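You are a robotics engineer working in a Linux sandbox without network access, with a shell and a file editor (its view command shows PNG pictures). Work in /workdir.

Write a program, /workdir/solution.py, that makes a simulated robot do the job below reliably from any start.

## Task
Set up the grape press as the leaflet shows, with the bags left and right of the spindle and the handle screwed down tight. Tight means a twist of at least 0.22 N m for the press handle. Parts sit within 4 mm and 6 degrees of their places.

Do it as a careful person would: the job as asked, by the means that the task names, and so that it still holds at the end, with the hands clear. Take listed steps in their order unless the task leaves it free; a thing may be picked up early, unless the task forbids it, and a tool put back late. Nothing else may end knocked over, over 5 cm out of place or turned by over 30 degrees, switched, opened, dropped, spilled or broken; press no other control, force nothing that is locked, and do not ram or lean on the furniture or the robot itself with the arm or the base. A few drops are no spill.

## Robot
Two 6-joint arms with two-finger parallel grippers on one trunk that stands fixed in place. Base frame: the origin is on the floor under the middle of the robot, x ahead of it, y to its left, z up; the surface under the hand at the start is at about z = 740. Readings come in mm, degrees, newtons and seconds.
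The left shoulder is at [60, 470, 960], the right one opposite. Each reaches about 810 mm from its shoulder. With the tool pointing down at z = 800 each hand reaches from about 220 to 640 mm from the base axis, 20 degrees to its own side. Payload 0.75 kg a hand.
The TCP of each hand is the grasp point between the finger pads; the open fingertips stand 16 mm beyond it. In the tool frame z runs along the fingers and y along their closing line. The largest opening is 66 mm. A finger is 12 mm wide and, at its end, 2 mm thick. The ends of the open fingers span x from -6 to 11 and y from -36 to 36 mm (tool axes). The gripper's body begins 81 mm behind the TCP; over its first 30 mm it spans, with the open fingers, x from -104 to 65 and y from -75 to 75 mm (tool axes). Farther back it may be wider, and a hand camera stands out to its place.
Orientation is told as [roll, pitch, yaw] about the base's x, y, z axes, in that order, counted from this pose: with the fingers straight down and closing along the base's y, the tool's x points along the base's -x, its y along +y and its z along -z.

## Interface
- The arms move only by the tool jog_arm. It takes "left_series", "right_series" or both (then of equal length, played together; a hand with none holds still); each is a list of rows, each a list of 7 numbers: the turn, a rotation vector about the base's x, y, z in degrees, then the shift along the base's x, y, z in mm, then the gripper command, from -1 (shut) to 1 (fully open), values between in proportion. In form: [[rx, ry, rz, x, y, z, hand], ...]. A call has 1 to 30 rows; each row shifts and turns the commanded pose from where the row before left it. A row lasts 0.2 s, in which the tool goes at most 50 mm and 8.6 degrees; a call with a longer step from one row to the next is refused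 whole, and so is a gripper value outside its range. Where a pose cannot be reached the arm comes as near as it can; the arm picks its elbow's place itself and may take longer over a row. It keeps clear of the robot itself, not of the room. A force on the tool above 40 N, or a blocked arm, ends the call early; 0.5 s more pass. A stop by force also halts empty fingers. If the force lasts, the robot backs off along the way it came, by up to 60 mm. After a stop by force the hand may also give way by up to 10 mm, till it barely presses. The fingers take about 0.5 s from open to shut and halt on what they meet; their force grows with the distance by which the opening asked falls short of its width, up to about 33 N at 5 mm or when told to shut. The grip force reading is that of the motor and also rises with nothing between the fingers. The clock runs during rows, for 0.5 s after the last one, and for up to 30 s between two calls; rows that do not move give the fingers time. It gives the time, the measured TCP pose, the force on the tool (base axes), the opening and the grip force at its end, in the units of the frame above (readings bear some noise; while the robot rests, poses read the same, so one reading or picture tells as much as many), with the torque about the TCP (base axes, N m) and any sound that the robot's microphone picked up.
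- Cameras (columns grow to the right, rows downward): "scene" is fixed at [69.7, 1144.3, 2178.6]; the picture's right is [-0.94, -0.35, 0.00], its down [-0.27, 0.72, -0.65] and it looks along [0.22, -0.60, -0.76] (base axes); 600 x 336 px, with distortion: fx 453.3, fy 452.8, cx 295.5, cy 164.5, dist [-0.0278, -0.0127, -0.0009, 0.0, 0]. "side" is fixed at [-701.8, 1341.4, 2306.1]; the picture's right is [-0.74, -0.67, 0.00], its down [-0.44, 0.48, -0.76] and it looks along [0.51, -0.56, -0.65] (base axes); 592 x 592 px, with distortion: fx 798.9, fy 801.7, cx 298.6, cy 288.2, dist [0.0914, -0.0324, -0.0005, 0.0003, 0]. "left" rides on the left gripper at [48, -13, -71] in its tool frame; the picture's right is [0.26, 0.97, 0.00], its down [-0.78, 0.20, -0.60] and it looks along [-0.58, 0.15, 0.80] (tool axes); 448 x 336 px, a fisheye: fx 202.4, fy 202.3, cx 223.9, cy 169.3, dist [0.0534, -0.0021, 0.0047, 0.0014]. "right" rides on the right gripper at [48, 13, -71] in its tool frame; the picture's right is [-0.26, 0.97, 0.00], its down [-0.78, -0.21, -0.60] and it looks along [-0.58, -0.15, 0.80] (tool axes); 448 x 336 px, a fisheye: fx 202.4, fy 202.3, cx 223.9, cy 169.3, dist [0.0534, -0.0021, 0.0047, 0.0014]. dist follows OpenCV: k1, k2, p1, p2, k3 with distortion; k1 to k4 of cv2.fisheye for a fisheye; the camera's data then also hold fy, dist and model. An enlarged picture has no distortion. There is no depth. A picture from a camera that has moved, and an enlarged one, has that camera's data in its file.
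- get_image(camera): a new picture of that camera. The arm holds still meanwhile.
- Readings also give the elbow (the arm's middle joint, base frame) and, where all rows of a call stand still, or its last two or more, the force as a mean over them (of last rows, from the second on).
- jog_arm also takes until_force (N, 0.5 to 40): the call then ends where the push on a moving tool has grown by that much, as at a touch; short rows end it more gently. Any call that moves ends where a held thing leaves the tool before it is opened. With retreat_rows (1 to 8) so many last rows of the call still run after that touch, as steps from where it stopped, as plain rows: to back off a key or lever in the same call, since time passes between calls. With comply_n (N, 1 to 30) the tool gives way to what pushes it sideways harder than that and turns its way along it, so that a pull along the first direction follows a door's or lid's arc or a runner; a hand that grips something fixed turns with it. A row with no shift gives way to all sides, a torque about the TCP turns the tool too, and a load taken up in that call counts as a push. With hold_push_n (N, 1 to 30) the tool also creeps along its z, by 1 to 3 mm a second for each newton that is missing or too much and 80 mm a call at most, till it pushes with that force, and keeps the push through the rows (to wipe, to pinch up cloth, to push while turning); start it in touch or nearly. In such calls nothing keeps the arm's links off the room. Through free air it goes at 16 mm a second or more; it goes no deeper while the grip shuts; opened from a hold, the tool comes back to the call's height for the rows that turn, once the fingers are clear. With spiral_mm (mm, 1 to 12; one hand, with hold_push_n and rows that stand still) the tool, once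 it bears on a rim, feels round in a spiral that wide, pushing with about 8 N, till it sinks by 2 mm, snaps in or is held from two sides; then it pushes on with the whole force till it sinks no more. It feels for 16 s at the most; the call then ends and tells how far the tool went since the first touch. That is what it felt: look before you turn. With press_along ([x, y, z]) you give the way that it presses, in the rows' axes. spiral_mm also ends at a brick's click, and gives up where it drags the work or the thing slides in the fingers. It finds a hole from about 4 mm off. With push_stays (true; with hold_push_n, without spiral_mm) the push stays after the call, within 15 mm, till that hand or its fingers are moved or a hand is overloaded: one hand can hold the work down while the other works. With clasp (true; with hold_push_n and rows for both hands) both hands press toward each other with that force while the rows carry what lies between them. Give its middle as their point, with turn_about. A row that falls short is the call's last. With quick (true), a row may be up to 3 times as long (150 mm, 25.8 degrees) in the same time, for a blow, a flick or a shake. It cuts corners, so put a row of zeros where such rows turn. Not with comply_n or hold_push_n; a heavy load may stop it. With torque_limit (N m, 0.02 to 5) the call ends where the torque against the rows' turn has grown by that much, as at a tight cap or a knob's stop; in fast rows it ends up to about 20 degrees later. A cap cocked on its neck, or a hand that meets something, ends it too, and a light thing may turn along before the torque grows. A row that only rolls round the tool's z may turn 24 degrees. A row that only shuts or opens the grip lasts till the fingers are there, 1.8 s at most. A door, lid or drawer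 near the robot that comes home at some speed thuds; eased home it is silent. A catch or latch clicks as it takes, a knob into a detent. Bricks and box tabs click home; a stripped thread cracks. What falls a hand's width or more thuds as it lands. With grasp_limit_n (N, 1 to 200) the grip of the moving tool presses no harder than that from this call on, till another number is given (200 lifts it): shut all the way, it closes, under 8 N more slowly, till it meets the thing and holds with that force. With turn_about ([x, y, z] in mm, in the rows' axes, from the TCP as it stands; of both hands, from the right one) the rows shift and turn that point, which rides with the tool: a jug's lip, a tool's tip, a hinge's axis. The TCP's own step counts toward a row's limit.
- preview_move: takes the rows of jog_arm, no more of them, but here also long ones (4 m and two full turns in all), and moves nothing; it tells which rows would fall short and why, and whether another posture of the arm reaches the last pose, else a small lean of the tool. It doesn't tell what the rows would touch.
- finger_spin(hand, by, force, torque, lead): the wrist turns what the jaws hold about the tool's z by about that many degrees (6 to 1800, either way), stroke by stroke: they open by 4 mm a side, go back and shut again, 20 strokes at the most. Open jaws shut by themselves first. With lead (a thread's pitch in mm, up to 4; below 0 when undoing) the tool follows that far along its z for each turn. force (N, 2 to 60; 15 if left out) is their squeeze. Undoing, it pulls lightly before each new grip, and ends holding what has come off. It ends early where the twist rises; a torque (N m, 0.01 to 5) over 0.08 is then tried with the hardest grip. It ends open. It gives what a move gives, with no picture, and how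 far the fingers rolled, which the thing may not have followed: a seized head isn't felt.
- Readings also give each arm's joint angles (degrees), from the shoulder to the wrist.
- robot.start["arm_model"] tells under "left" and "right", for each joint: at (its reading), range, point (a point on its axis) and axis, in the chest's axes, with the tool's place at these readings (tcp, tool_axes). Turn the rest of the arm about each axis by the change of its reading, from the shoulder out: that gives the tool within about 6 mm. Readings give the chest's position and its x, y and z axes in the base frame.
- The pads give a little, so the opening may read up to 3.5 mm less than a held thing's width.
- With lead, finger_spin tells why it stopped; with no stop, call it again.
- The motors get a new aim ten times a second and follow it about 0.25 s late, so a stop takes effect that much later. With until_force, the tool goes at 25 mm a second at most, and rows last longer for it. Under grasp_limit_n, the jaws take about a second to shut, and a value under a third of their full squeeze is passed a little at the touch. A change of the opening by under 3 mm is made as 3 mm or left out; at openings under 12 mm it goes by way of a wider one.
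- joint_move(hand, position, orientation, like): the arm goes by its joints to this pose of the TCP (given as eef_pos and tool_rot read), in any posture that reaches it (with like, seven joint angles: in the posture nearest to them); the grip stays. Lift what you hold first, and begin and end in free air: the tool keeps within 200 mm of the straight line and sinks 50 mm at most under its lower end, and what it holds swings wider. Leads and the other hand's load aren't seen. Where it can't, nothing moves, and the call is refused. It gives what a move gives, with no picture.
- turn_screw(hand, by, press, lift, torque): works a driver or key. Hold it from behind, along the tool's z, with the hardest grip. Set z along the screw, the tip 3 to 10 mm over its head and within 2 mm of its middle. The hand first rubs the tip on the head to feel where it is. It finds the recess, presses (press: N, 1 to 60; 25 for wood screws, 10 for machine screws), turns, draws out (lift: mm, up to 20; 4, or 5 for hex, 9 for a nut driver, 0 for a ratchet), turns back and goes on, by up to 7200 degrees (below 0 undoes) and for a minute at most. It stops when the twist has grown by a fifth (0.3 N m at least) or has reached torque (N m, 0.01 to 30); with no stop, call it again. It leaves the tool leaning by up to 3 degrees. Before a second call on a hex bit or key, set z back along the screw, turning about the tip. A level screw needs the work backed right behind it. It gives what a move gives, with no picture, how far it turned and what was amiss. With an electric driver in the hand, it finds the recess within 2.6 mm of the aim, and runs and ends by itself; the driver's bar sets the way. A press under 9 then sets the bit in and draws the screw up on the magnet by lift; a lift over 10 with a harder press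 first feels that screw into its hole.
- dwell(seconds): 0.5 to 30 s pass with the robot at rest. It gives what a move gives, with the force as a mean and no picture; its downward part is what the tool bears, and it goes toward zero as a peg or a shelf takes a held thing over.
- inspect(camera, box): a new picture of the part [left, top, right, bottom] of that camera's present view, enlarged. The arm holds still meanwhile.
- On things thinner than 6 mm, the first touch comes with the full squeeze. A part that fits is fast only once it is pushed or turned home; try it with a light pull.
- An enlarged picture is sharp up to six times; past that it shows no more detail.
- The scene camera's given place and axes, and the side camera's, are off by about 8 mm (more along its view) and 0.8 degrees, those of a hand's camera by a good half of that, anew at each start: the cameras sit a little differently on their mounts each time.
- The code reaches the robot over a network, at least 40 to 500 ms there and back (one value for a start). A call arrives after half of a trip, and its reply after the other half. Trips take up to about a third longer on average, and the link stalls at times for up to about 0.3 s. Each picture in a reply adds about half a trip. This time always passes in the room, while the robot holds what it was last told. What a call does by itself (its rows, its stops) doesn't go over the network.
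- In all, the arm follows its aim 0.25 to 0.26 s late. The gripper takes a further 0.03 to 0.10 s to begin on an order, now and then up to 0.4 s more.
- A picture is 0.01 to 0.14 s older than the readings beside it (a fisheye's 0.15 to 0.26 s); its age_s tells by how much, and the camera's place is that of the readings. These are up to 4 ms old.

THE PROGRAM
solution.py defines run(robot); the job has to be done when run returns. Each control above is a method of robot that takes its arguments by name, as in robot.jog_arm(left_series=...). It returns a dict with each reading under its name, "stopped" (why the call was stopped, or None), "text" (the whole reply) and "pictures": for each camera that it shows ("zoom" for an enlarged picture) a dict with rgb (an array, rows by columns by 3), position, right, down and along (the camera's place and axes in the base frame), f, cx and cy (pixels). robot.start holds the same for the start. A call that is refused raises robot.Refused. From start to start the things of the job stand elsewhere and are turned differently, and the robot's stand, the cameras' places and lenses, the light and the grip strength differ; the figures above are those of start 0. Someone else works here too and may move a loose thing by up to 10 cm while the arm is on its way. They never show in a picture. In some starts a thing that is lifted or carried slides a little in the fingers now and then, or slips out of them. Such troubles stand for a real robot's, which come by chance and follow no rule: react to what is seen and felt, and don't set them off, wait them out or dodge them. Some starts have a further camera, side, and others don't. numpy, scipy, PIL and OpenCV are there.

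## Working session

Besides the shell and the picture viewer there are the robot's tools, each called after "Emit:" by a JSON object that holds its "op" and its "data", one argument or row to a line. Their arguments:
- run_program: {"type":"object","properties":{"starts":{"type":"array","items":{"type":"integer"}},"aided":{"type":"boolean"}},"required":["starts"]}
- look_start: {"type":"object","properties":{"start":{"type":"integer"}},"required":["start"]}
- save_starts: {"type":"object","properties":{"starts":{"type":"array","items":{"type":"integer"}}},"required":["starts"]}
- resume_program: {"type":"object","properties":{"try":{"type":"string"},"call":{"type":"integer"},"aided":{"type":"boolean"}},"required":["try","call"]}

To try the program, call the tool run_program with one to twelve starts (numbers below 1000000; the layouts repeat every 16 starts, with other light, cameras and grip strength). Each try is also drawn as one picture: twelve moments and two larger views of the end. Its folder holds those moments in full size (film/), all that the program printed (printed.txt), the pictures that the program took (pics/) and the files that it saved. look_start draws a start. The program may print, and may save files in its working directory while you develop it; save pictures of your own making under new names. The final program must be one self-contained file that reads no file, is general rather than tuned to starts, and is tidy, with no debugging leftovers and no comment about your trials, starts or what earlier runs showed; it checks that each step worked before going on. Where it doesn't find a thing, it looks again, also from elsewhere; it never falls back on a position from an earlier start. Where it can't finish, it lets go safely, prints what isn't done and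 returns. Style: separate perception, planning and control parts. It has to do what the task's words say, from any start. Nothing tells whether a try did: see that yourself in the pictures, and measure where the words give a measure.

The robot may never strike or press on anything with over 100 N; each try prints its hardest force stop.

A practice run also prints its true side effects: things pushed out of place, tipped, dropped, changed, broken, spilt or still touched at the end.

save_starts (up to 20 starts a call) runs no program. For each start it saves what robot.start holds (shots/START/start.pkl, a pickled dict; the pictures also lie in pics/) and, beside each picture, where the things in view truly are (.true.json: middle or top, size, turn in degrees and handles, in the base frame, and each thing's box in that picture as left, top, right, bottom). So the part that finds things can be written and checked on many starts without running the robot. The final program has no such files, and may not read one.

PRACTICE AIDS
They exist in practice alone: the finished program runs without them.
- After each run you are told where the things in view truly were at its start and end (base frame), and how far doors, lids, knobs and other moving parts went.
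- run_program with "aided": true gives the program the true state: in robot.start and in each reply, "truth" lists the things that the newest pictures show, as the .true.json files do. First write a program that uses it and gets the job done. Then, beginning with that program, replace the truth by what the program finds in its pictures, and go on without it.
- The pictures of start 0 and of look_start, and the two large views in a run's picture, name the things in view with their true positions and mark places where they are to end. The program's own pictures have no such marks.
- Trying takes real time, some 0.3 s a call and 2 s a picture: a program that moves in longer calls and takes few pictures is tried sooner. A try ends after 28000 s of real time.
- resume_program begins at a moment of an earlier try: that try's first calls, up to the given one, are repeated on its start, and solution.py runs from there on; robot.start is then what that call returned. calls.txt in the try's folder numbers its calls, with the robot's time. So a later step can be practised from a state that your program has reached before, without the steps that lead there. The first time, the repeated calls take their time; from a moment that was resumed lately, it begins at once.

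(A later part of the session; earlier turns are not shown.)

Emit:
{"op": "run_program", "data": {
  "starts": [32,33,35,36,38,39,40,41,43,44,46,47],
  "aided": true
}}

```text
start 32: the program ran to its end; ended at 810 s after 341 calls; force stops 0; side effects: none; picture: runs/028_start32/film.png
truly, at the start (base frame, mm): oak stave middle [365.0, 394.0, 803.0], turned -98.0 degrees; oak stave middle [359.0, 350.0, 803.0], turned -98.0 degrees; oak stave middle [353.0, 307.0, 803.0], turned -98.0 degrees; oak stave middle [346.0, 263.0, 803.0], turned -98.0 degrees; oak stave middle [444.0, 383.0, 803.0], turned -98.0 degrees; oak stave middle [438.0, 339.0, 803.0], turned -98.0 degrees; oak stave middle [432.0, 295.0, 803.0], turned -98.0 degrees; oak stave middle [426.0, 252.0, 803.0], turned -98.0 degrees; iron hoop middle [693.0, -330.0, 751.0], turned 89.0 degrees; grape bag middle [441.0, -168.0, 775.0], turned -67.0 degrees; grape bag middle [603.0, -175.0, 775.0], turned 83.0 degrees; pressing board middle [421.0, -392.0, 755.0], turned -180.0 degrees; spacer block middle [649.0, 244.0, 752.0], turned 40.0 degrees; spacer block middle [545.0, 233.0, 752.0], turned -142.0 degrees; thrust washer middle [612.0, 401.0, 744.0], turned -2.0 degrees; press handle middle [329.0, -53.0, 753.0], turned -107.0 degrees
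truly, at the end (base frame, mm): oak stave middle [365.0, 394.0, 803.0], turned -98.0 degrees; oak stave middle [359.0, 350.0, 803.0], turned -98.0 degrees; oak stave middle [353.0, 307.0, 803.0], turned -98.0 degrees; oak stave middle [346.0, 263.0, 803.0], turned -98.0 degrees; oak stave middle [444.0, 383.0, 803.0], turned -98.0 degrees; oak stave middle [438.0, 339.0, 803.0], turned -98.0 degrees; oak stave middle [432.0, 295.0, 803.0], turned -98.0 degrees; oak stave middle [426.0, 252.0, 803.0], turned -98.0 degrees; iron hoop middle [693.0, -330.0, 751.0], turned 89.0 degrees; grape bag middle [441.0, -168.0, 775.0], turned -67.0 degrees; grape bag middle [603.0, -175.0, 775.0], turned 83.0 degrees; pressing board middle [421.0, -392.0, 755.0], turned -180.0 degrees; spacer block middle [649.0, 244.0, 752.0], turned 40.0 degrees; spacer block middle [545.0, 233.0, 752.0], turned -142.0 degrees; thrust washer middle [612.0, 401.0, 744.0], turned -2.0 degrees; press handle middle [329.0, -53.0, 753.0], turned -107.0 degrees
Trying again: the right hand is held up by something.
Not done: the bag does not get into its place.
wall 1252 cpu 267 MB 215 {'jog_arm': (183, 608), 'joint_move': (1, 1), 'dwell': (89, 120), 'get_image': (29, 50), 'inspect': (38, 60)}

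start 33: the program ran to its end; ended at 2369 s after 1514 calls; force stops 0; side effects: none; picture: runs/028_start33/film.png
truly, at the start (base frame, mm): oak stave middle [392.0, 286.0, 803.0], turned -92.0 degrees; oak stave middle [390.0, 242.0, 803.0], turned -92.0 degrees; oak stave middle [389.0, 198.0, 803.0], turned -92.0 degrees; oak stave middle [387.0, 154.0, 803.0], turned -92.0 degrees; oak stave middle [471.0, 283.0, 803.0], turned -92.0 degrees; oak stave middle [470.0, 239.0, 803.0], turned -92.0 degrees; oak stave middle [469.0, 195.0, 803.0], turned -92.0 degrees; oak stave middle [467.0, 151.0, 803.0], turned -92.0 degrees; iron hoop middle [725.0, -402.0, 751.0], turned 172.0 degrees; grape bag middle [354.0, -190.0, 775.0], turned -178.0 degrees; grape bag middle [598.0, -249.0, 775.0], turned 102.0 degrees; pressing board middle [514.0, -387.0, 755.0], turned 119.0 degrees; spacer block middle [637.0, 177.0, 752.0], turned 138.0 degrees; spacer block middle [600.0, 324.0, 752.0], turned -142.0 degrees; thrust washer middle [403.0, 398.0, 744.0], turned 90.0 degrees; press handle middle [368.0, 7.0, 753.0], turned -105.0 degrees
truly, at the end (base frame, mm): oak stave middle [493.0, -50.0, 837.0], turned 0.0 degrees; oak stave middle [560.0, -117.0, 837.0], turned 90.0 degrees; oak stave middle [607.0, -97.0, 837.0], turned 135.0 degrees; oak stave middle [627.0, -50.0, 837.0], turned 180.0 degrees; oak stave middle [512.0, -3.0, 837.0], turned 135.0 degrees; oak stave middle [513.0, -97.0, 837.0], turned -135.0 degrees; oak stave middle [560.0, 17.0, 837.0], turned -90.0 degrees; oak stave middle [608.0, -3.0, 837.0], turned -135.0 degrees; iron hoop middle [559.0, -49.0, 886.0], turned -135.0 degrees; grape bag middle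 [560.0, -21.0, 815.0], turned 90.0 degrees; grape bag middle [561.0, -81.0, 815.0], turned -90.0 degrees; pressing board middle [559.0, -50.0, 865.0], turned 89.0 degrees; spacer block middle [560.0, -49.0, 916.0], turned 107.0 degrees; spacer block middle [559.0, -50.0, 892.0], turned -122.0 degrees; thrust washer middle [561.0, -49.0, 932.0], turned 149.0 degrees; press handle middle [560.0, -50.0, 950.0], turned 171.0 degrees
The handle is tight: it took a twist of 0.49 N m.
The press is set up.
wall 4050 cpu 152 MB 342 {'jog_arm': (862, 2775), 'joint_move': (2, 2), 'dwell': (252, 389), 'get_image': (19, 32), 'inspect': (379, 648)}

start 35: the program ran to its end; ended at 825 s after 293 calls; force stops 0; side effects: none; picture: runs/028_start35/film.png
truly, at the start (base frame, mm): oak stave middle [449.0, 324.0, 803.0], turned -110.0 degrees; oak stave middle [434.0, 283.0, 803.0], turned -110.0 degrees; oak stave middle [419.0, 242.0, 803.0], turned -110.0 degrees; oak stave middle [404.0, 200.0, 803.0], turned -110.0 degrees; oak stave middle [524.0, 297.0, 803.0], turned -110.0 degrees; oak stave middle [509.0, 256.0, 803.0], turned -110.0 degrees; oak stave middle [495.0, 215.0, 803.0], turned -110.0 degrees; oak stave middle [480.0, 173.0, 803.0], turned -110.0 degrees; iron hoop middle [613.0, -365.0, 751.0], turned 67.0 degrees; grape bag middle [407.0, -260.0, 775.0], turned 139.0 degrees; grape bag middle [617.0, -200.0, 775.0], turned -102.0 degrees; pressing board middle [419.0, -460.0, 755.0], turned 103.0 degrees; spacer block middle [636.0, 239.0, 752.0], turned -120.0 degrees; spacer block middle [426.0, 465.0, 752.0], turned -48.0 degrees; thrust washer middle [645.0, 379.0, 744.0], turned 27.0 degrees; press handle middle [375.0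, -54.0, 753.0], turned 84.0 degrees
truly, at the end (base frame, mm): oak stave middle [449.0, 324.0, 803.0], turned -110.0 degrees; oak stave middle [434.0, 283.0, 803.0], turned -110.0 degrees; oak stave middle [419.0, 242.0, 803.0], turned -110.0 degrees; oak stave middle [404.0, 200.0, 803.0], turned -110.0 degrees; oak stave middle [524.0, 297.0, 803.0], turned -110.0 degrees; oak stave middle [509.0, 256.0, 803.0], turned -110.0 degrees; oak stave middle [495.0, 215.0, 803.0], turned -110.0 degrees; oak stave middle [480.0, 173.0, 803.0], turned -110.0 degrees; iron hoop middle [613.0, -365.0, 751.0], turned 67.0 degrees; grape bag middle [474.0, -104.0, 763.0], turned -117.0 degrees; grape bag middle [617.0, -200.0, 775.0], turned -102.0 degrees; pressing board middle [419.0, -460.0, 755.0], turned 103.0 degrees; spacer block middle [636.0, 239.0, 752.0], turned -120.0 degrees; spacer block middle [426.0, 465.0, 752.0], turned -48.0 degrees; thrust washer middle [645.0, 379.0, 744.0], turned 27.0 degrees; press handle middle [375.0, -54.0, 753.0], turned 84.0 degrees
Trying again: the bag is not where it was.
Not done: the bag does not get into its place.
wall 1180 cpu 235 MB 217 {'jog_arm': (126, 563), 'joint_move': (3, 3), 'dwell': (93, 120), 'get_image': (30, 51), 'inspect': (41, 75)}

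start 36: the program ran to its end; ended at 1910 s after 1291 calls; force stops 0; side effects: none; picture: runs/028_start36/film.png
truly, at the start (base frame, mm): oak stave middle [431.0, 292.0, 803.0], turned -105.0 degrees; oak stave middle [419.0, 249.0, 803.0], turned -105.0 degrees; oak stave middle [408.0, 207.0, 803.0], turned -105.0 degrees; oak stave middle [396.0, 164.0, 803.0], turned -105.0 degrees; oak stave middle [508.0, 271.0, 803.0], turned -105.0 degrees; oak stave middle [496.0, 229.0, 803.0], turned -105.0 degrees; oak stave middle [485.0, 186.0, 803.0], turned -105.0 degrees; oak stave middle [474.0, 144.0, 803.0], turned -105.0 degrees; iron hoop middle [596.0, -409.0, 751.0], turned 67.0 degrees; grape bag middle [417.0, -245.0, 775.0], turned -115.0 degrees; grape bag middle [578.0, -196.0, 775.0], turned -91.0 degrees; pressing board middle [393.0, -379.0, 755.0], turned 92.0 degrees; spacer block middle [610.0, 167.0, 752.0], turned 66.0 degrees; spacer block middle [384.0, 383.0, 752.0], turned -34.0 degrees; thrust washer middle [661.0, 400.0, 744.0], turned 94.0 degrees; press handle middle [364.0, 4.0, 753.0], turned -79.0 degrees
truly, at the end (base frame, mm): oak stave middle [493.0, -49.0, 837.0], turned 180.0 degrees; oak stave middle [560.0, 17.0, 837.0], turned -90.0 degrees; oak stave middle [607.0, -97.0, 837.0], turned 135.0 degrees; oak stave middle [627.0, -50.0, 837.0], turned -180.0 degrees; oak stave middle [513.0, -3.0, 837.0], turned 135.0 degrees; oak stave middle [513.0, -97.0, 837.0], turned -135.0 degrees; oak stave middle [560.0, -117.0, 837.0], turned -90.0 degrees; oak stave middle [608.0, -3.0, 837.0], turned -135.0 degrees; iron hoop middle [559.0, -50.0, 886.0], turned 135.0 degrees; grape bag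 middle [560.0, -19.0, 815.0], turned 90.0 degrees; grape bag middle [563.0, -80.0, 815.0], turned -89.0 degrees; pressing board middle [559.0, -50.0, 865.0], turned 32.0 degrees; spacer block middle [560.0, -50.0, 916.0], turned 94.0 degrees; spacer block middle [561.0, -49.0, 892.0], turned 23.0 degrees; thrust washer middle [559.0, -50.0, 932.0], turned -1.0 degrees; press handle middle [560.0, -50.0, 950.0], turned -161.0 degrees
The handle is tight: it took a twist of 0.45 N m.
The press is set up.
wall 3241 cpu 126 MB 345 {'jog_arm': (700, 2136), 'joint_move': (2, 2), 'dwell': (229, 325), 'get_image': (19, 30), 'inspect': (341, 549)}

start 38: the program ran to its end; ended at 2452 s after 1394 calls; force stops 0; side effects: none; picture: runs/028_start38/film.png
truly, at the start (base frame, mm): oak stave middle [399.0, 322.0, 803.0], turned -74.0 degrees; oak stave middle [411.0, 280.0, 803.0], turned -74.0 degrees; oak stave middle [423.0, 238.0, 803.0], turned -74.0 degrees; oak stave middle [436.0, 195.0, 803.0], turned -74.0 degrees; oak stave middle [476.0, 344.0, 803.0], turned -74.0 degrees; oak stave middle [488.0, 302.0, 803.0], turned -74.0 degrees; oak stave middle [500.0, 260.0, 803.0], turned -74.0 degrees; oak stave middle [512.0, 217.0, 803.0], turned -74.0 degrees; iron hoop middle [696.0, -322.0, 751.0], turned -169.0 degrees; grape bag middle [526.0, -248.0, 775.0], turned -157.0 degrees; grape bag middle [637.0, -156.0, 775.0], turned 91.0 degrees; pressing board middle [482.0, -430.0, 755.0], turned -108.0 degrees; spacer block middle [541.0, 442.0, 752.0], turned -177.0 degrees; spacer block middle [759.0, 335.0, 752.0], turned -153.0 degrees; thrust washer middle [657.0, 191.0, 744.0], turned -31.0 degrees; press handle middle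 [382.0, -64.0, 753.0], turned -100.0 degrees
truly, at the end (base frame, mm): oak stave middle [493.0, -1.0, 837.0], turned -180.0 degrees; oak stave middle [513.0, -47.0, 837.0], turned -135.0 degrees; oak stave middle [560.0, 67.0, 837.0], turned 90.0 degrees; oak stave middle [607.0, 47.0, 837.0], turned -135.0 degrees; oak stave middle [627.0, 0.0, 837.0], turned 0.0 degrees; oak stave middle [512.0, 47.0, 837.0], turned -45.0 degrees; oak stave middle [560.0, -67.0, 837.0], turned 90.0 degrees; oak stave middle [607.0, -47.0, 837.0], turned 135.0 degrees; iron hoop middle [560.0, 0.0, 886.0], turned -44.0 degrees; grape bag middle [560.0, -32.0, 815.0], turned -91.0 degrees; grape bag middle [559.0, 30.0, 815.0], turned 90.0 degrees; pressing board middle [559.0, 0.0, 865.0], turned -138.0 degrees; spacer block middle [559.0, -1.0, 892.0], turned 114.0 degrees; spacer block middle [560.0, 1.0, 916.0], turned -140.0 degrees; thrust washer middle [560.0, 0.0, 932.0], turned -81.0 degrees; press handle middle [560.0, 0.0, 950.0], turned -174.0 degrees
The handle is tight: it took a twist of 0.46 N m.
The press is set up.
wall 3966 cpu 136 MB 340 {'jog_arm': (784, 2768), 'joint_move': (2, 2), 'dwell': (246, 379), 'get_image': (19, 30), 'inspect': (343, 582)}

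start 39: the program ran to its end; ended at 2749 s after 1524 calls; force stops 0; side effects: none; picture: runs/028_start39/film.png
truly, at the start (base frame, mm): oak stave middle [421.0, 269.0, 803.0], turned -88.0 degrees; oak stave middle [423.0, 225.0, 803.0], turned -88.0 degrees; oak stave middle [424.0, 181.0, 803.0], turned -88.0 degrees; oak stave middle [425.0, 137.0, 803.0], turned -88.0 degrees; oak stave middle [501.0, 272.0, 803.0], turned -88.0 degrees; oak stave middle [503.0, 228.0, 803.0], turned -88.0 degrees; oak stave middle [504.0, 184.0, 803.0], turned -88.0 degrees; oak stave middle [505.0, 140.0, 803.0], turned -88.0 degrees; iron hoop middle [682.0, -533.0, 751.0], turned 8.0 degrees; grape bag middle [494.0, -293.0, 775.0], turned -168.0 degrees; grape bag middle [654.0, -280.0, 775.0], turned -63.0 degrees; pressing board middle [464.0, -514.0, 755.0], turned -111.0 degrees; spacer block middle [599.0, 67.0, 752.0], turned 81.0 degrees; spacer block middle [625.0, 176.0, 752.0], turned 4.0 degrees; thrust washer middle [371.0, 65.0, 744.0], turned 22.0 degrees; press handle middle [384.0, -218.0, 753.0], turned -79.0 degrees
truly, at the end (base frame, mm): oak stave middle [493.0, -100.0, 837.0], turned 0.0 degrees; oak stave middle [560.0, -33.0, 837.0], turned -90.0 degrees; oak stave middle [607.0, -53.0, 837.0], turned -135.0 degrees; oak stave middle [627.0, -100.0, 837.0], turned 180.0 degrees; oak stave middle [513.0, -53.0, 837.0], turned -46.0 degrees; oak stave middle [607.0, -148.0, 837.0], turned -45.0 degrees; oak stave middle [513.0, -147.0, 837.0], turned -135.0 degrees; oak stave middle [560.0, -165.0, 838.0], turned -90.0 degrees; iron hoop middle [559.0, -101.0, 886.0], turned 45.0 degrees; grape bag middle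 [559.0, -69.0, 815.0], turned 90.0 degrees; grape bag middle [560.0, -130.0, 815.0], turned -90.0 degrees; pressing board middle [559.0, -100.0, 865.0], turned -140.0 degrees; spacer block middle [559.0, -100.0, 916.0], turned 141.0 degrees; spacer block middle [559.0, -99.0, 892.0], turned 66.0 degrees; thrust washer middle [560.0, -100.0, 932.0], turned 22.0 degrees; press handle middle [560.0, -100.0, 951.0], turned -72.0 degrees
Trying again: the right hand is held up by something.
Not done: the handle is not screwed down tight.
wall 4101 cpu 130 MB 342 {'jog_arm': (866, 2824), 'joint_move': (3, 3), 'dwell': (260, 404), 'get_image': (19, 30), 'inspect': (376, 647)}

start 40: the program ran to its end; ended at 1867 s after 1182 calls; force stops 0; side effects: none; picture: runs/028_start40/film.png
truly, at the start (base frame, mm): oak stave middle [477.0, 205.0, 803.0], turned -91.0 degrees; oak stave middle [476.0, 161.0, 803.0], turned -91.0 degrees; oak stave middle [476.0, 117.0, 803.0], turned -91.0 degrees; oak stave middle [475.0, 73.0, 803.0], turned -91.0 degrees; oak stave middle [557.0, 204.0, 803.0], turned -91.0 degrees; oak stave middle [556.0, 160.0, 803.0], turned -91.0 degrees; oak stave middle [556.0, 116.0, 803.0], turned -91.0 degrees; oak stave middle [555.0, 72.0, 803.0], turned -91.0 degrees; iron hoop middle [630.0, -452.0, 751.0], turned -138.0 degrees; grape bag middle [349.0, -374.0, 775.0], turned 174.0 degrees; grape bag middle [508.0, -252.0, 775.0], turned -86.0 degrees; pressing board middle [398.0, -540.0, 755.0], turned -15.0 degrees; spacer block middle [690.0, 223.0, 752.0], turned -59.0 degrees; spacer block middle [592.0, 390.0, 752.0], turned -40.0 degrees; thrust washer middle [543.0, 310.0, 744.0], turned -38.0 degrees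; press handle middle [320.0, -57.0, 753.0], turned -79.0 degrees
truly, at the end (base frame, mm): oak stave middle [510.0, -33.0, 837.0], turned -90.0 degrees; oak stave middle [510.0, -167.0, 837.0], turned 90.0 degrees; oak stave middle [557.0, -148.0, 837.0], turned 135.0 degrees; oak stave middle [577.0, -100.0, 837.0], turned 0.0 degrees; oak stave middle [443.0, -99.0, 837.0], turned 180.0 degrees; oak stave middle [463.0, -53.0, 837.0], turned -45.0 degrees; oak stave middle [462.0, -147.0, 837.0], turned -135.0 degrees; oak stave middle [557.0, -53.0, 837.0], turned -135.0 degrees; iron hoop middle [509.0, -100.0, 886.0], turned -90.0 degrees; grape bag middle [510.0, -67.0, 815.0], turned 90.0 degrees; grape bag middle [511.0, -129.0, 815.0], turned -90.0 degrees; pressing board middle [509.0, -100.0, 865.0], turned -29.0 degrees; spacer block middle [509.0, -99.0, 916.0], turned -78.0 degrees; spacer block middle [509.0, -99.0, 892.0], turned -131.0 degrees; thrust washer middle [510.0, -99.0, 932.0], turned -43.0 degrees; press handle middle [510.0, -100.0, 950.0], turned -179.0 degrees
The handle is tight: it took a twist of 0.47 N m.
The press is set up.
wall 3117 cpu 91 MB 343 {'jog_arm': (638, 2100), 'joint_move': (2, 2), 'dwell': (212, 313), 'get_image': (18, 31), 'inspect': (312, 536)}

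start 41: the program ran to its end; ended at 1670 s after 1215 calls; force stops 0; side effects: none; picture: runs/028_start41/film.png
truly, at the start (base frame, mm): oak stave middle [338.0, 201.0, 803.0], turned -91.0 degrees; oak stave middle [337.0, 157.0, 803.0], turned -91.0 degrees; oak stave middle [335.0, 113.0, 803.0], turned -91.0 degrees; oak stave middle [334.0, 69.0, 803.0], turned -91.0 degrees; oak stave middle [418.0, 199.0, 803.0], turned -91.0 degrees; oak stave middle [417.0, 155.0, 803.0], turned -91.0 degrees; oak stave middle [415.0, 111.0, 803.0], turned -91.0 degrees; oak stave middle [414.0, 67.0, 803.0], turned -91.0 degrees; iron hoop middle [612.0, -571.0, 751.0], turned -156.0 degrees; grape bag middle [433.0, -377.0, 775.0], turned 127.0 degrees; grape bag middle [545.0, -377.0, 775.0], turned -16.0 degrees; pressing board middle [406.0, -519.0, 755.0], turned -78.0 degrees; spacer block middle [625.0, 249.0, 752.0], turned 61.0 degrees; spacer block middle [400.0, 281.0, 752.0], turned -90.0 degrees; thrust washer middle [559.0, 107.0, 744.0], turned -54.0 degrees; press handle middle [311.0, -102.0, 753.0], turned 99.0 degrees
truly, at the end (base frame, mm): oak stave middle [445.0, -150.0, 838.0], turned -180.0 degrees; oak stave middle [510.0, -217.0, 837.0], turned -90.0 degrees; oak stave middle [556.0, -104.0, 838.0], turned -135.0 degrees; oak stave middle [577.0, -150.0, 838.0], turned 0.0 degrees; oak stave middle [463.0, -103.0, 837.0], turned -45.0 degrees; oak stave middle [463.0, -198.0, 837.0], turned -134.0 degrees; oak stave middle [510.0, -83.0, 837.0], turned -90.0 degrees; oak stave middle [558.0, -197.0, 837.0], turned -45.0 degrees; iron hoop middle [509.0, -151.0, 886.0], turned -135.0 degrees; grape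 bag middle [510.0, -179.0, 815.0], turned -90.0 degrees; grape bag middle [509.0, -119.0, 815.0], turned 90.0 degrees; pressing board middle [510.0, -151.0, 865.0], turned -152.0 degrees; spacer block middle [511.0, -149.0, 916.0], turned 17.0 degrees; spacer block middle [509.0, -151.0, 892.0], turned -165.0 degrees; thrust washer middle [329.0, 3.0, 744.0], turned -130.0 degrees; press handle middle [311.0, -102.0, 753.0], turned 99.0 degrees
   placed washer share 0.43 n 237 d [-0.6  0.6 -0.6] [ 0.5 -0.1 -0. ] doubt [0.2 0.2 1.2 0.6 0.9 0.7]
Not done: no hand can bring the washer to its place.
wall 2707 cpu 92 MB 327 {'jog_arm': (665, 1759), 'joint_move': (2, 2), 'dwell': (210, 290), 'get_image': (18, 29), 'inspect': (320, 486)}

start 43: the program ran to its end; ended at 2057 s after 1236 calls; force stops 0; side effects: none; picture: runs/028_start43/film.png
truly, at the start (base frame, mm): oak stave middle [458.0, 336.0, 803.0], turned -103.0 degrees; oak stave middle [448.0, 293.0, 803.0], turned -103.0 degrees; oak stave middle [439.0, 250.0, 803.0], turned -103.0 degrees; oak stave middle [429.0, 207.0, 803.0], turned -103.0 degrees; oak stave middle [536.0, 318.0, 803.0], turned -103.0 degrees; oak stave middle [526.0, 275.0, 803.0], turned -103.0 degrees; oak stave middle [517.0, 232.0, 803.0], turned -103.0 degrees; oak stave middle [507.0, 190.0, 803.0], turned -103.0 degrees; iron hoop middle [732.0, -394.0, 751.0], turned -68.0 degrees; grape bag middle [421.0, -222.0, 775.0], turned 90.0 degrees; grape bag middle [595.0, -192.0, 775.0], turned -117.0 degrees; pressing board middle [528.0, -367.0, 755.0], turned -76.0 degrees; spacer block middle [760.0, 366.0, 752.0], turned 76.0 degrees; spacer block middle [701.0, 229.0, 752.0], turned 100.0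 degrees; thrust washer middle [627.0, 241.0, 744.0], turned -61.0 degrees; press handle middle [352.0, 26.0, 753.0], turned -83.0 degrees
truly, at the end (base frame, mm): oak stave middle [626.0, 0.0, 838.0], turned 0.0 degrees; oak stave middle [607.0, -47.0, 837.0], turned -45.0 degrees; oak stave middle [561.0, -65.0, 838.0], turned -90.0 degrees; oak stave middle [560.0, 67.0, 837.0], turned 90.0 degrees; oak stave middle [493.0, 0.0, 837.0], turned -180.0 degrees; oak stave middle [513.0, 47.0, 837.0], turned 135.0 degrees; oak stave middle [513.0, -47.0, 837.0], turned -135.0 degrees; oak stave middle [607.0, 47.0, 837.0], turned -135.0 degrees; iron hoop middle [558.0, 0.0, 886.0], turned -45.0 degrees; grape bag middle [559.0, 31.0, 815.0], turned 89.0 degrees; grape bag middle [560.0, -29.0, 815.0], turned -89.0 degrees; pressing board middle [559.0, 0.0, 865.0], turned -110.0 degrees; spacer block middle [559.0, 0.0, 916.0], turned 89.0 degrees; spacer block middle [560.0, 1.0, 892.0], turned 69.0 degrees; thrust washer middle [559.0, 1.0, 932.0], turned -120.0 degrees; press handle middle [560.0, 0.0, 950.0], turned -163.0 degrees
The handle is tight: it took a twist of 0.60 N m.
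The press is set up.
wall 3439 cpu 132 MB 344 {'jog_arm': (673, 2269), 'joint_move': (2, 2), 'dwell': (224, 342), 'get_image': (21, 35), 'inspect': (316, 562)}

start 44: the program ran to its end; ended at 2023 s after 1330 calls; force stops 2, the hardest at 40 N; side effects: none; picture: runs/028_start44/film.png
truly, at the start (base frame, mm): oak stave middle [353.0, 163.0, 803.0], turned -93.0 degrees; oak stave middle [350.0, 119.0, 803.0], turned -93.0 degrees; oak stave middle [348.0, 75.0, 803.0], turned -93.0 degrees; oak stave middle [345.0, 31.0, 803.0], turned -93.0 degrees; oak stave middle [432.0, 159.0, 803.0], turned -93.0 degrees; oak stave middle [430.0, 115.0, 803.0], turned -93.0 degrees; oak stave middle [428.0, 71.0, 803.0], turned -93.0 degrees; oak stave middle [425.0, 27.0, 803.0], turned -93.0 degrees; iron hoop middle [574.0, -584.0, 751.0], turned -22.0 degrees; grape bag middle [443.0, -300.0, 775.0], turned -85.0 degrees; grape bag middle [528.0, -400.0, 775.0], turned 79.0 degrees; pressing board middle [370.0, -534.0, 755.0], turned -161.0 degrees; spacer block middle [642.0, 243.0, 752.0], turned 17.0 degrees; spacer block middle [560.0, 205.0, 752.0], turned 50.0 degrees; thrust washer middle [592.0, 92.0, 744.0], turned -56.0 degrees; press handle middle [320.0, -175.0, 753.0], turned 83.0 degrees
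truly, at the end (base frame, mm): oak stave middle [443.0, -149.0, 837.0], turned 180.0 degrees; oak stave middle [463.0, -196.0, 838.0], turned -135.0 degrees; oak stave middle [557.0, -102.0, 837.0], turned -135.0 degrees; oak stave middle [577.0, -150.0, 837.0], turned 0.0 degrees; oak stave middle [464.0, -103.0, 838.0], turned -45.0 degrees; oak stave middle [510.0, -83.0, 837.0], turned -90.0 degrees; oak stave middle [509.0, -215.0, 838.0], turned -90.0 degrees; oak stave middle [557.0, -196.0, 838.0], turned -45.0 degrees; iron hoop middle [510.0, -146.0, 886.0], turned 89.0 degrees; grape bag middle [510.0, -120.0, 815.0], turned 89.0 degrees; grape bag middle [512.0, -182.0, 815.0], turned -90.0 degrees; pressing board middle [511.0, -150.0, 865.0], turned 125.0 degrees; spacer block middle [509.0, -150.0, 916.0], turned 31.0 degrees; spacer block middle [509.0, -150.0, 892.0], turned 103.0 degrees; thrust washer middle [293.0, -41.0, 744.0], turned -147.0 degrees; press handle middle [320.0, -175.0, 753.0], turned 83.0 degrees
   placed washer share 0.42 n 235 d [ 0.5 -0.6 -1.4] [ 0.1 -0.1  0. ] doubt [0.2 0.2 1.2 0.8 0.9 0.7]
Not done: no hand can bring the washer to its place.
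wall 3255 cpu 106 MB 324 {'jog_arm': (707, 2134), 'joint_move': (5, 5), 'dwell': (255, 382), 'get_image': (29, 54), 'inspect': (334, 533)}

start 46: the program ran to its end; ended at 835 s after 332 calls; force stops 0; side effects: none; picture: runs/028_start46/film.png
truly, at the start (base frame, mm): oak stave middle [328.0, 401.0, 803.0], turned -86.0 degrees; oak stave middle [331.0, 357.0, 803.0], turned -86.0 degrees; oak stave middle [334.0, 313.0, 803.0], turned -86.0 degrees; oak stave middle [337.0, 270.0, 803.0], turned -86.0 degrees; oak stave middle [408.0, 407.0, 803.0], turned -86.0 degrees; oak stave middle [411.0, 363.0, 803.0], turned -86.0 degrees; oak stave middle [414.0, 319.0, 803.0], turned -86.0 degrees; oak stave middle [417.0, 275.0, 803.0], turned -86.0 degrees; iron hoop middle [562.0, -320.0, 751.0], turned -180.0 degrees; grape bag middle [391.0, -96.0, 775.0], turned 89.0 degrees; grape bag middle [607.0, -132.0, 775.0], turned 32.0 degrees; pressing board middle [358.0, -321.0, 755.0], turned 95.0 degrees; spacer block middle [554.0, 400.0, 752.0], turned 15.0 degrees; spacer block middle [557.0, 238.0, 752.0], turned 168.0 degrees; thrust washer middle [652.0, 334.0, 744.0], turned 50.0 degrees; press handle middle [332.0, 57.0, 753.0], turned -88.0 degrees
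truly, at the end (base frame, mm): oak stave middle [328.0, 401.0, 803.0], turned -86.0 degrees; oak stave middle [331.0, 357.0, 803.0], turned -86.0 degrees; oak stave middle [334.0, 313.0, 803.0], turned -86.0 degrees; oak stave middle [337.0, 270.0, 803.0], turned -86.0 degrees; oak stave middle [408.0, 407.0, 803.0], turned -86.0 degrees; oak stave middle [411.0, 363.0, 803.0], turned -86.0 degrees; oak stave middle [414.0, 319.0, 803.0], turned -86.0 degrees; oak stave middle [417.0, 275.0, 803.0], turned -86.0 degrees; iron hoop middle [562.0, -320.0, 751.0], turned -180.0 degrees; grape bag middle [394.0, -163.0, 775.0], turned 100.0 degrees; grape bag middle [607.0, -132.0, 775.0], turned 32.0 degrees; pressing board middle [358.0, -321.0, 755.0], turned 95.0 degrees; spacer block middle [554.0, 400.0, 752.0], turned 15.0 degrees; spacer block middle [557.0, 238.0, 752.0], turned 168.0 degrees; thrust washer middle [652.0, 334.0, 744.0], turned 50.0 degrees; press handle middle [332.0, 57.0, 753.0], turned -88.0 degrees
Trying again: the right hand is held up by something.
Not done: the bag does not get into its place.
wall 1196 cpu 214 MB 215 {'jog_arm': (174, 584), 'joint_move': (1, 1), 'dwell': (89, 150), 'get_image': (29, 53), 'inspect': (38, 70)}

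start 47: the program ran to its end; ended at 2275 s after 1368 calls; force stops 0; side effects: none; picture: runs/028_start47/film.png
truly, at the start (base frame, mm): oak stave middle [488.0, 219.0, 803.0], turned -86.0 degrees; oak stave middle [491.0, 175.0, 803.0], turned -86.0 degrees; oak stave middle [494.0, 131.0, 803.0], turned -86.0 degrees; oak stave middle [497.0, 87.0, 803.0], turned -86.0 degrees; oak stave middle [568.0, 224.0, 803.0], turned -86.0 degrees; oak stave middle [571.0, 180.0, 803.0], turned -86.0 degrees; oak stave middle [574.0, 136.0, 803.0], turned -86.0 degrees; oak stave middle [577.0, 92.0, 803.0], turned -86.0 degrees; iron hoop middle [726.0, -470.0, 751.0], turned 20.0 degrees; grape bag middle [442.0, -331.0, 775.0], turned -130.0 degrees; grape bag middle [658.0, -293.0, 775.0], turned -139.0 degrees; pressing board middle [468.0, -482.0, 755.0], turned -132.0 degrees; spacer block middle [444.0, 318.0, 752.0], turned 116.0 degrees; spacer block middle [675.0, 371.0, 752.0], turned -12.0 degrees; thrust washer middle [744.0, 246.0, 744.0], turned 151.0 degrees; press handle middle [332.0, -139.0, 753.0], turned -123.0 degrees
truly, at the end (base frame, mm): oak stave middle [513.0, -147.0, 837.0], turned -135.0 degrees; oak stave middle [561.0, -167.0, 837.0], turned 90.0 degrees; oak stave middle [608.0, -53.0, 837.0], turned -135.0 degrees; oak stave middle [626.0, -100.0, 837.0], turned -180.0 degrees; oak stave middle [513.0, -53.0, 837.0], turned -45.0 degrees; oak stave middle [607.0, -148.0, 837.0], turned -45.0 degrees; oak stave middle [493.0, -100.0, 837.0], turned 180.0 degrees; oak stave middle [560.0, -33.0, 837.0], turned -90.0 degrees; iron hoop middle [559.0, -100.0, 886.0], turned 45.0 degrees; grape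 bag middle [560.0, -70.0, 815.0], turned 90.0 degrees; grape bag middle [561.0, -129.0, 815.0], turned -91.0 degrees; pressing board middle [560.0, -101.0, 865.0], turned -131.0 degrees; spacer block middle [559.0, -101.0, 892.0], turned 113.0 degrees; spacer block middle [559.0, -100.0, 916.0], turned 32.0 degrees; thrust washer middle [342.0, -3.0, 744.0], turned 61.0 degrees; press handle middle [332.0, -139.0, 753.0], turned -123.0 degrees
   placed washer share 0.46 n 261 d [-0.  -0.9 -1.4] [-0.3  0.1 -0. ] doubt [0.2 0.2 1.3 0.7 1.  0.5]
Not done: no hand can bring the washer to its place.
wall 3698 cpu 175 MB 342 {'jog_arm': (740, 2345), 'joint_move': (2, 2), 'dwell': (240, 405), 'get_image': (18, 29), 'inspect': (368, 673)}
```

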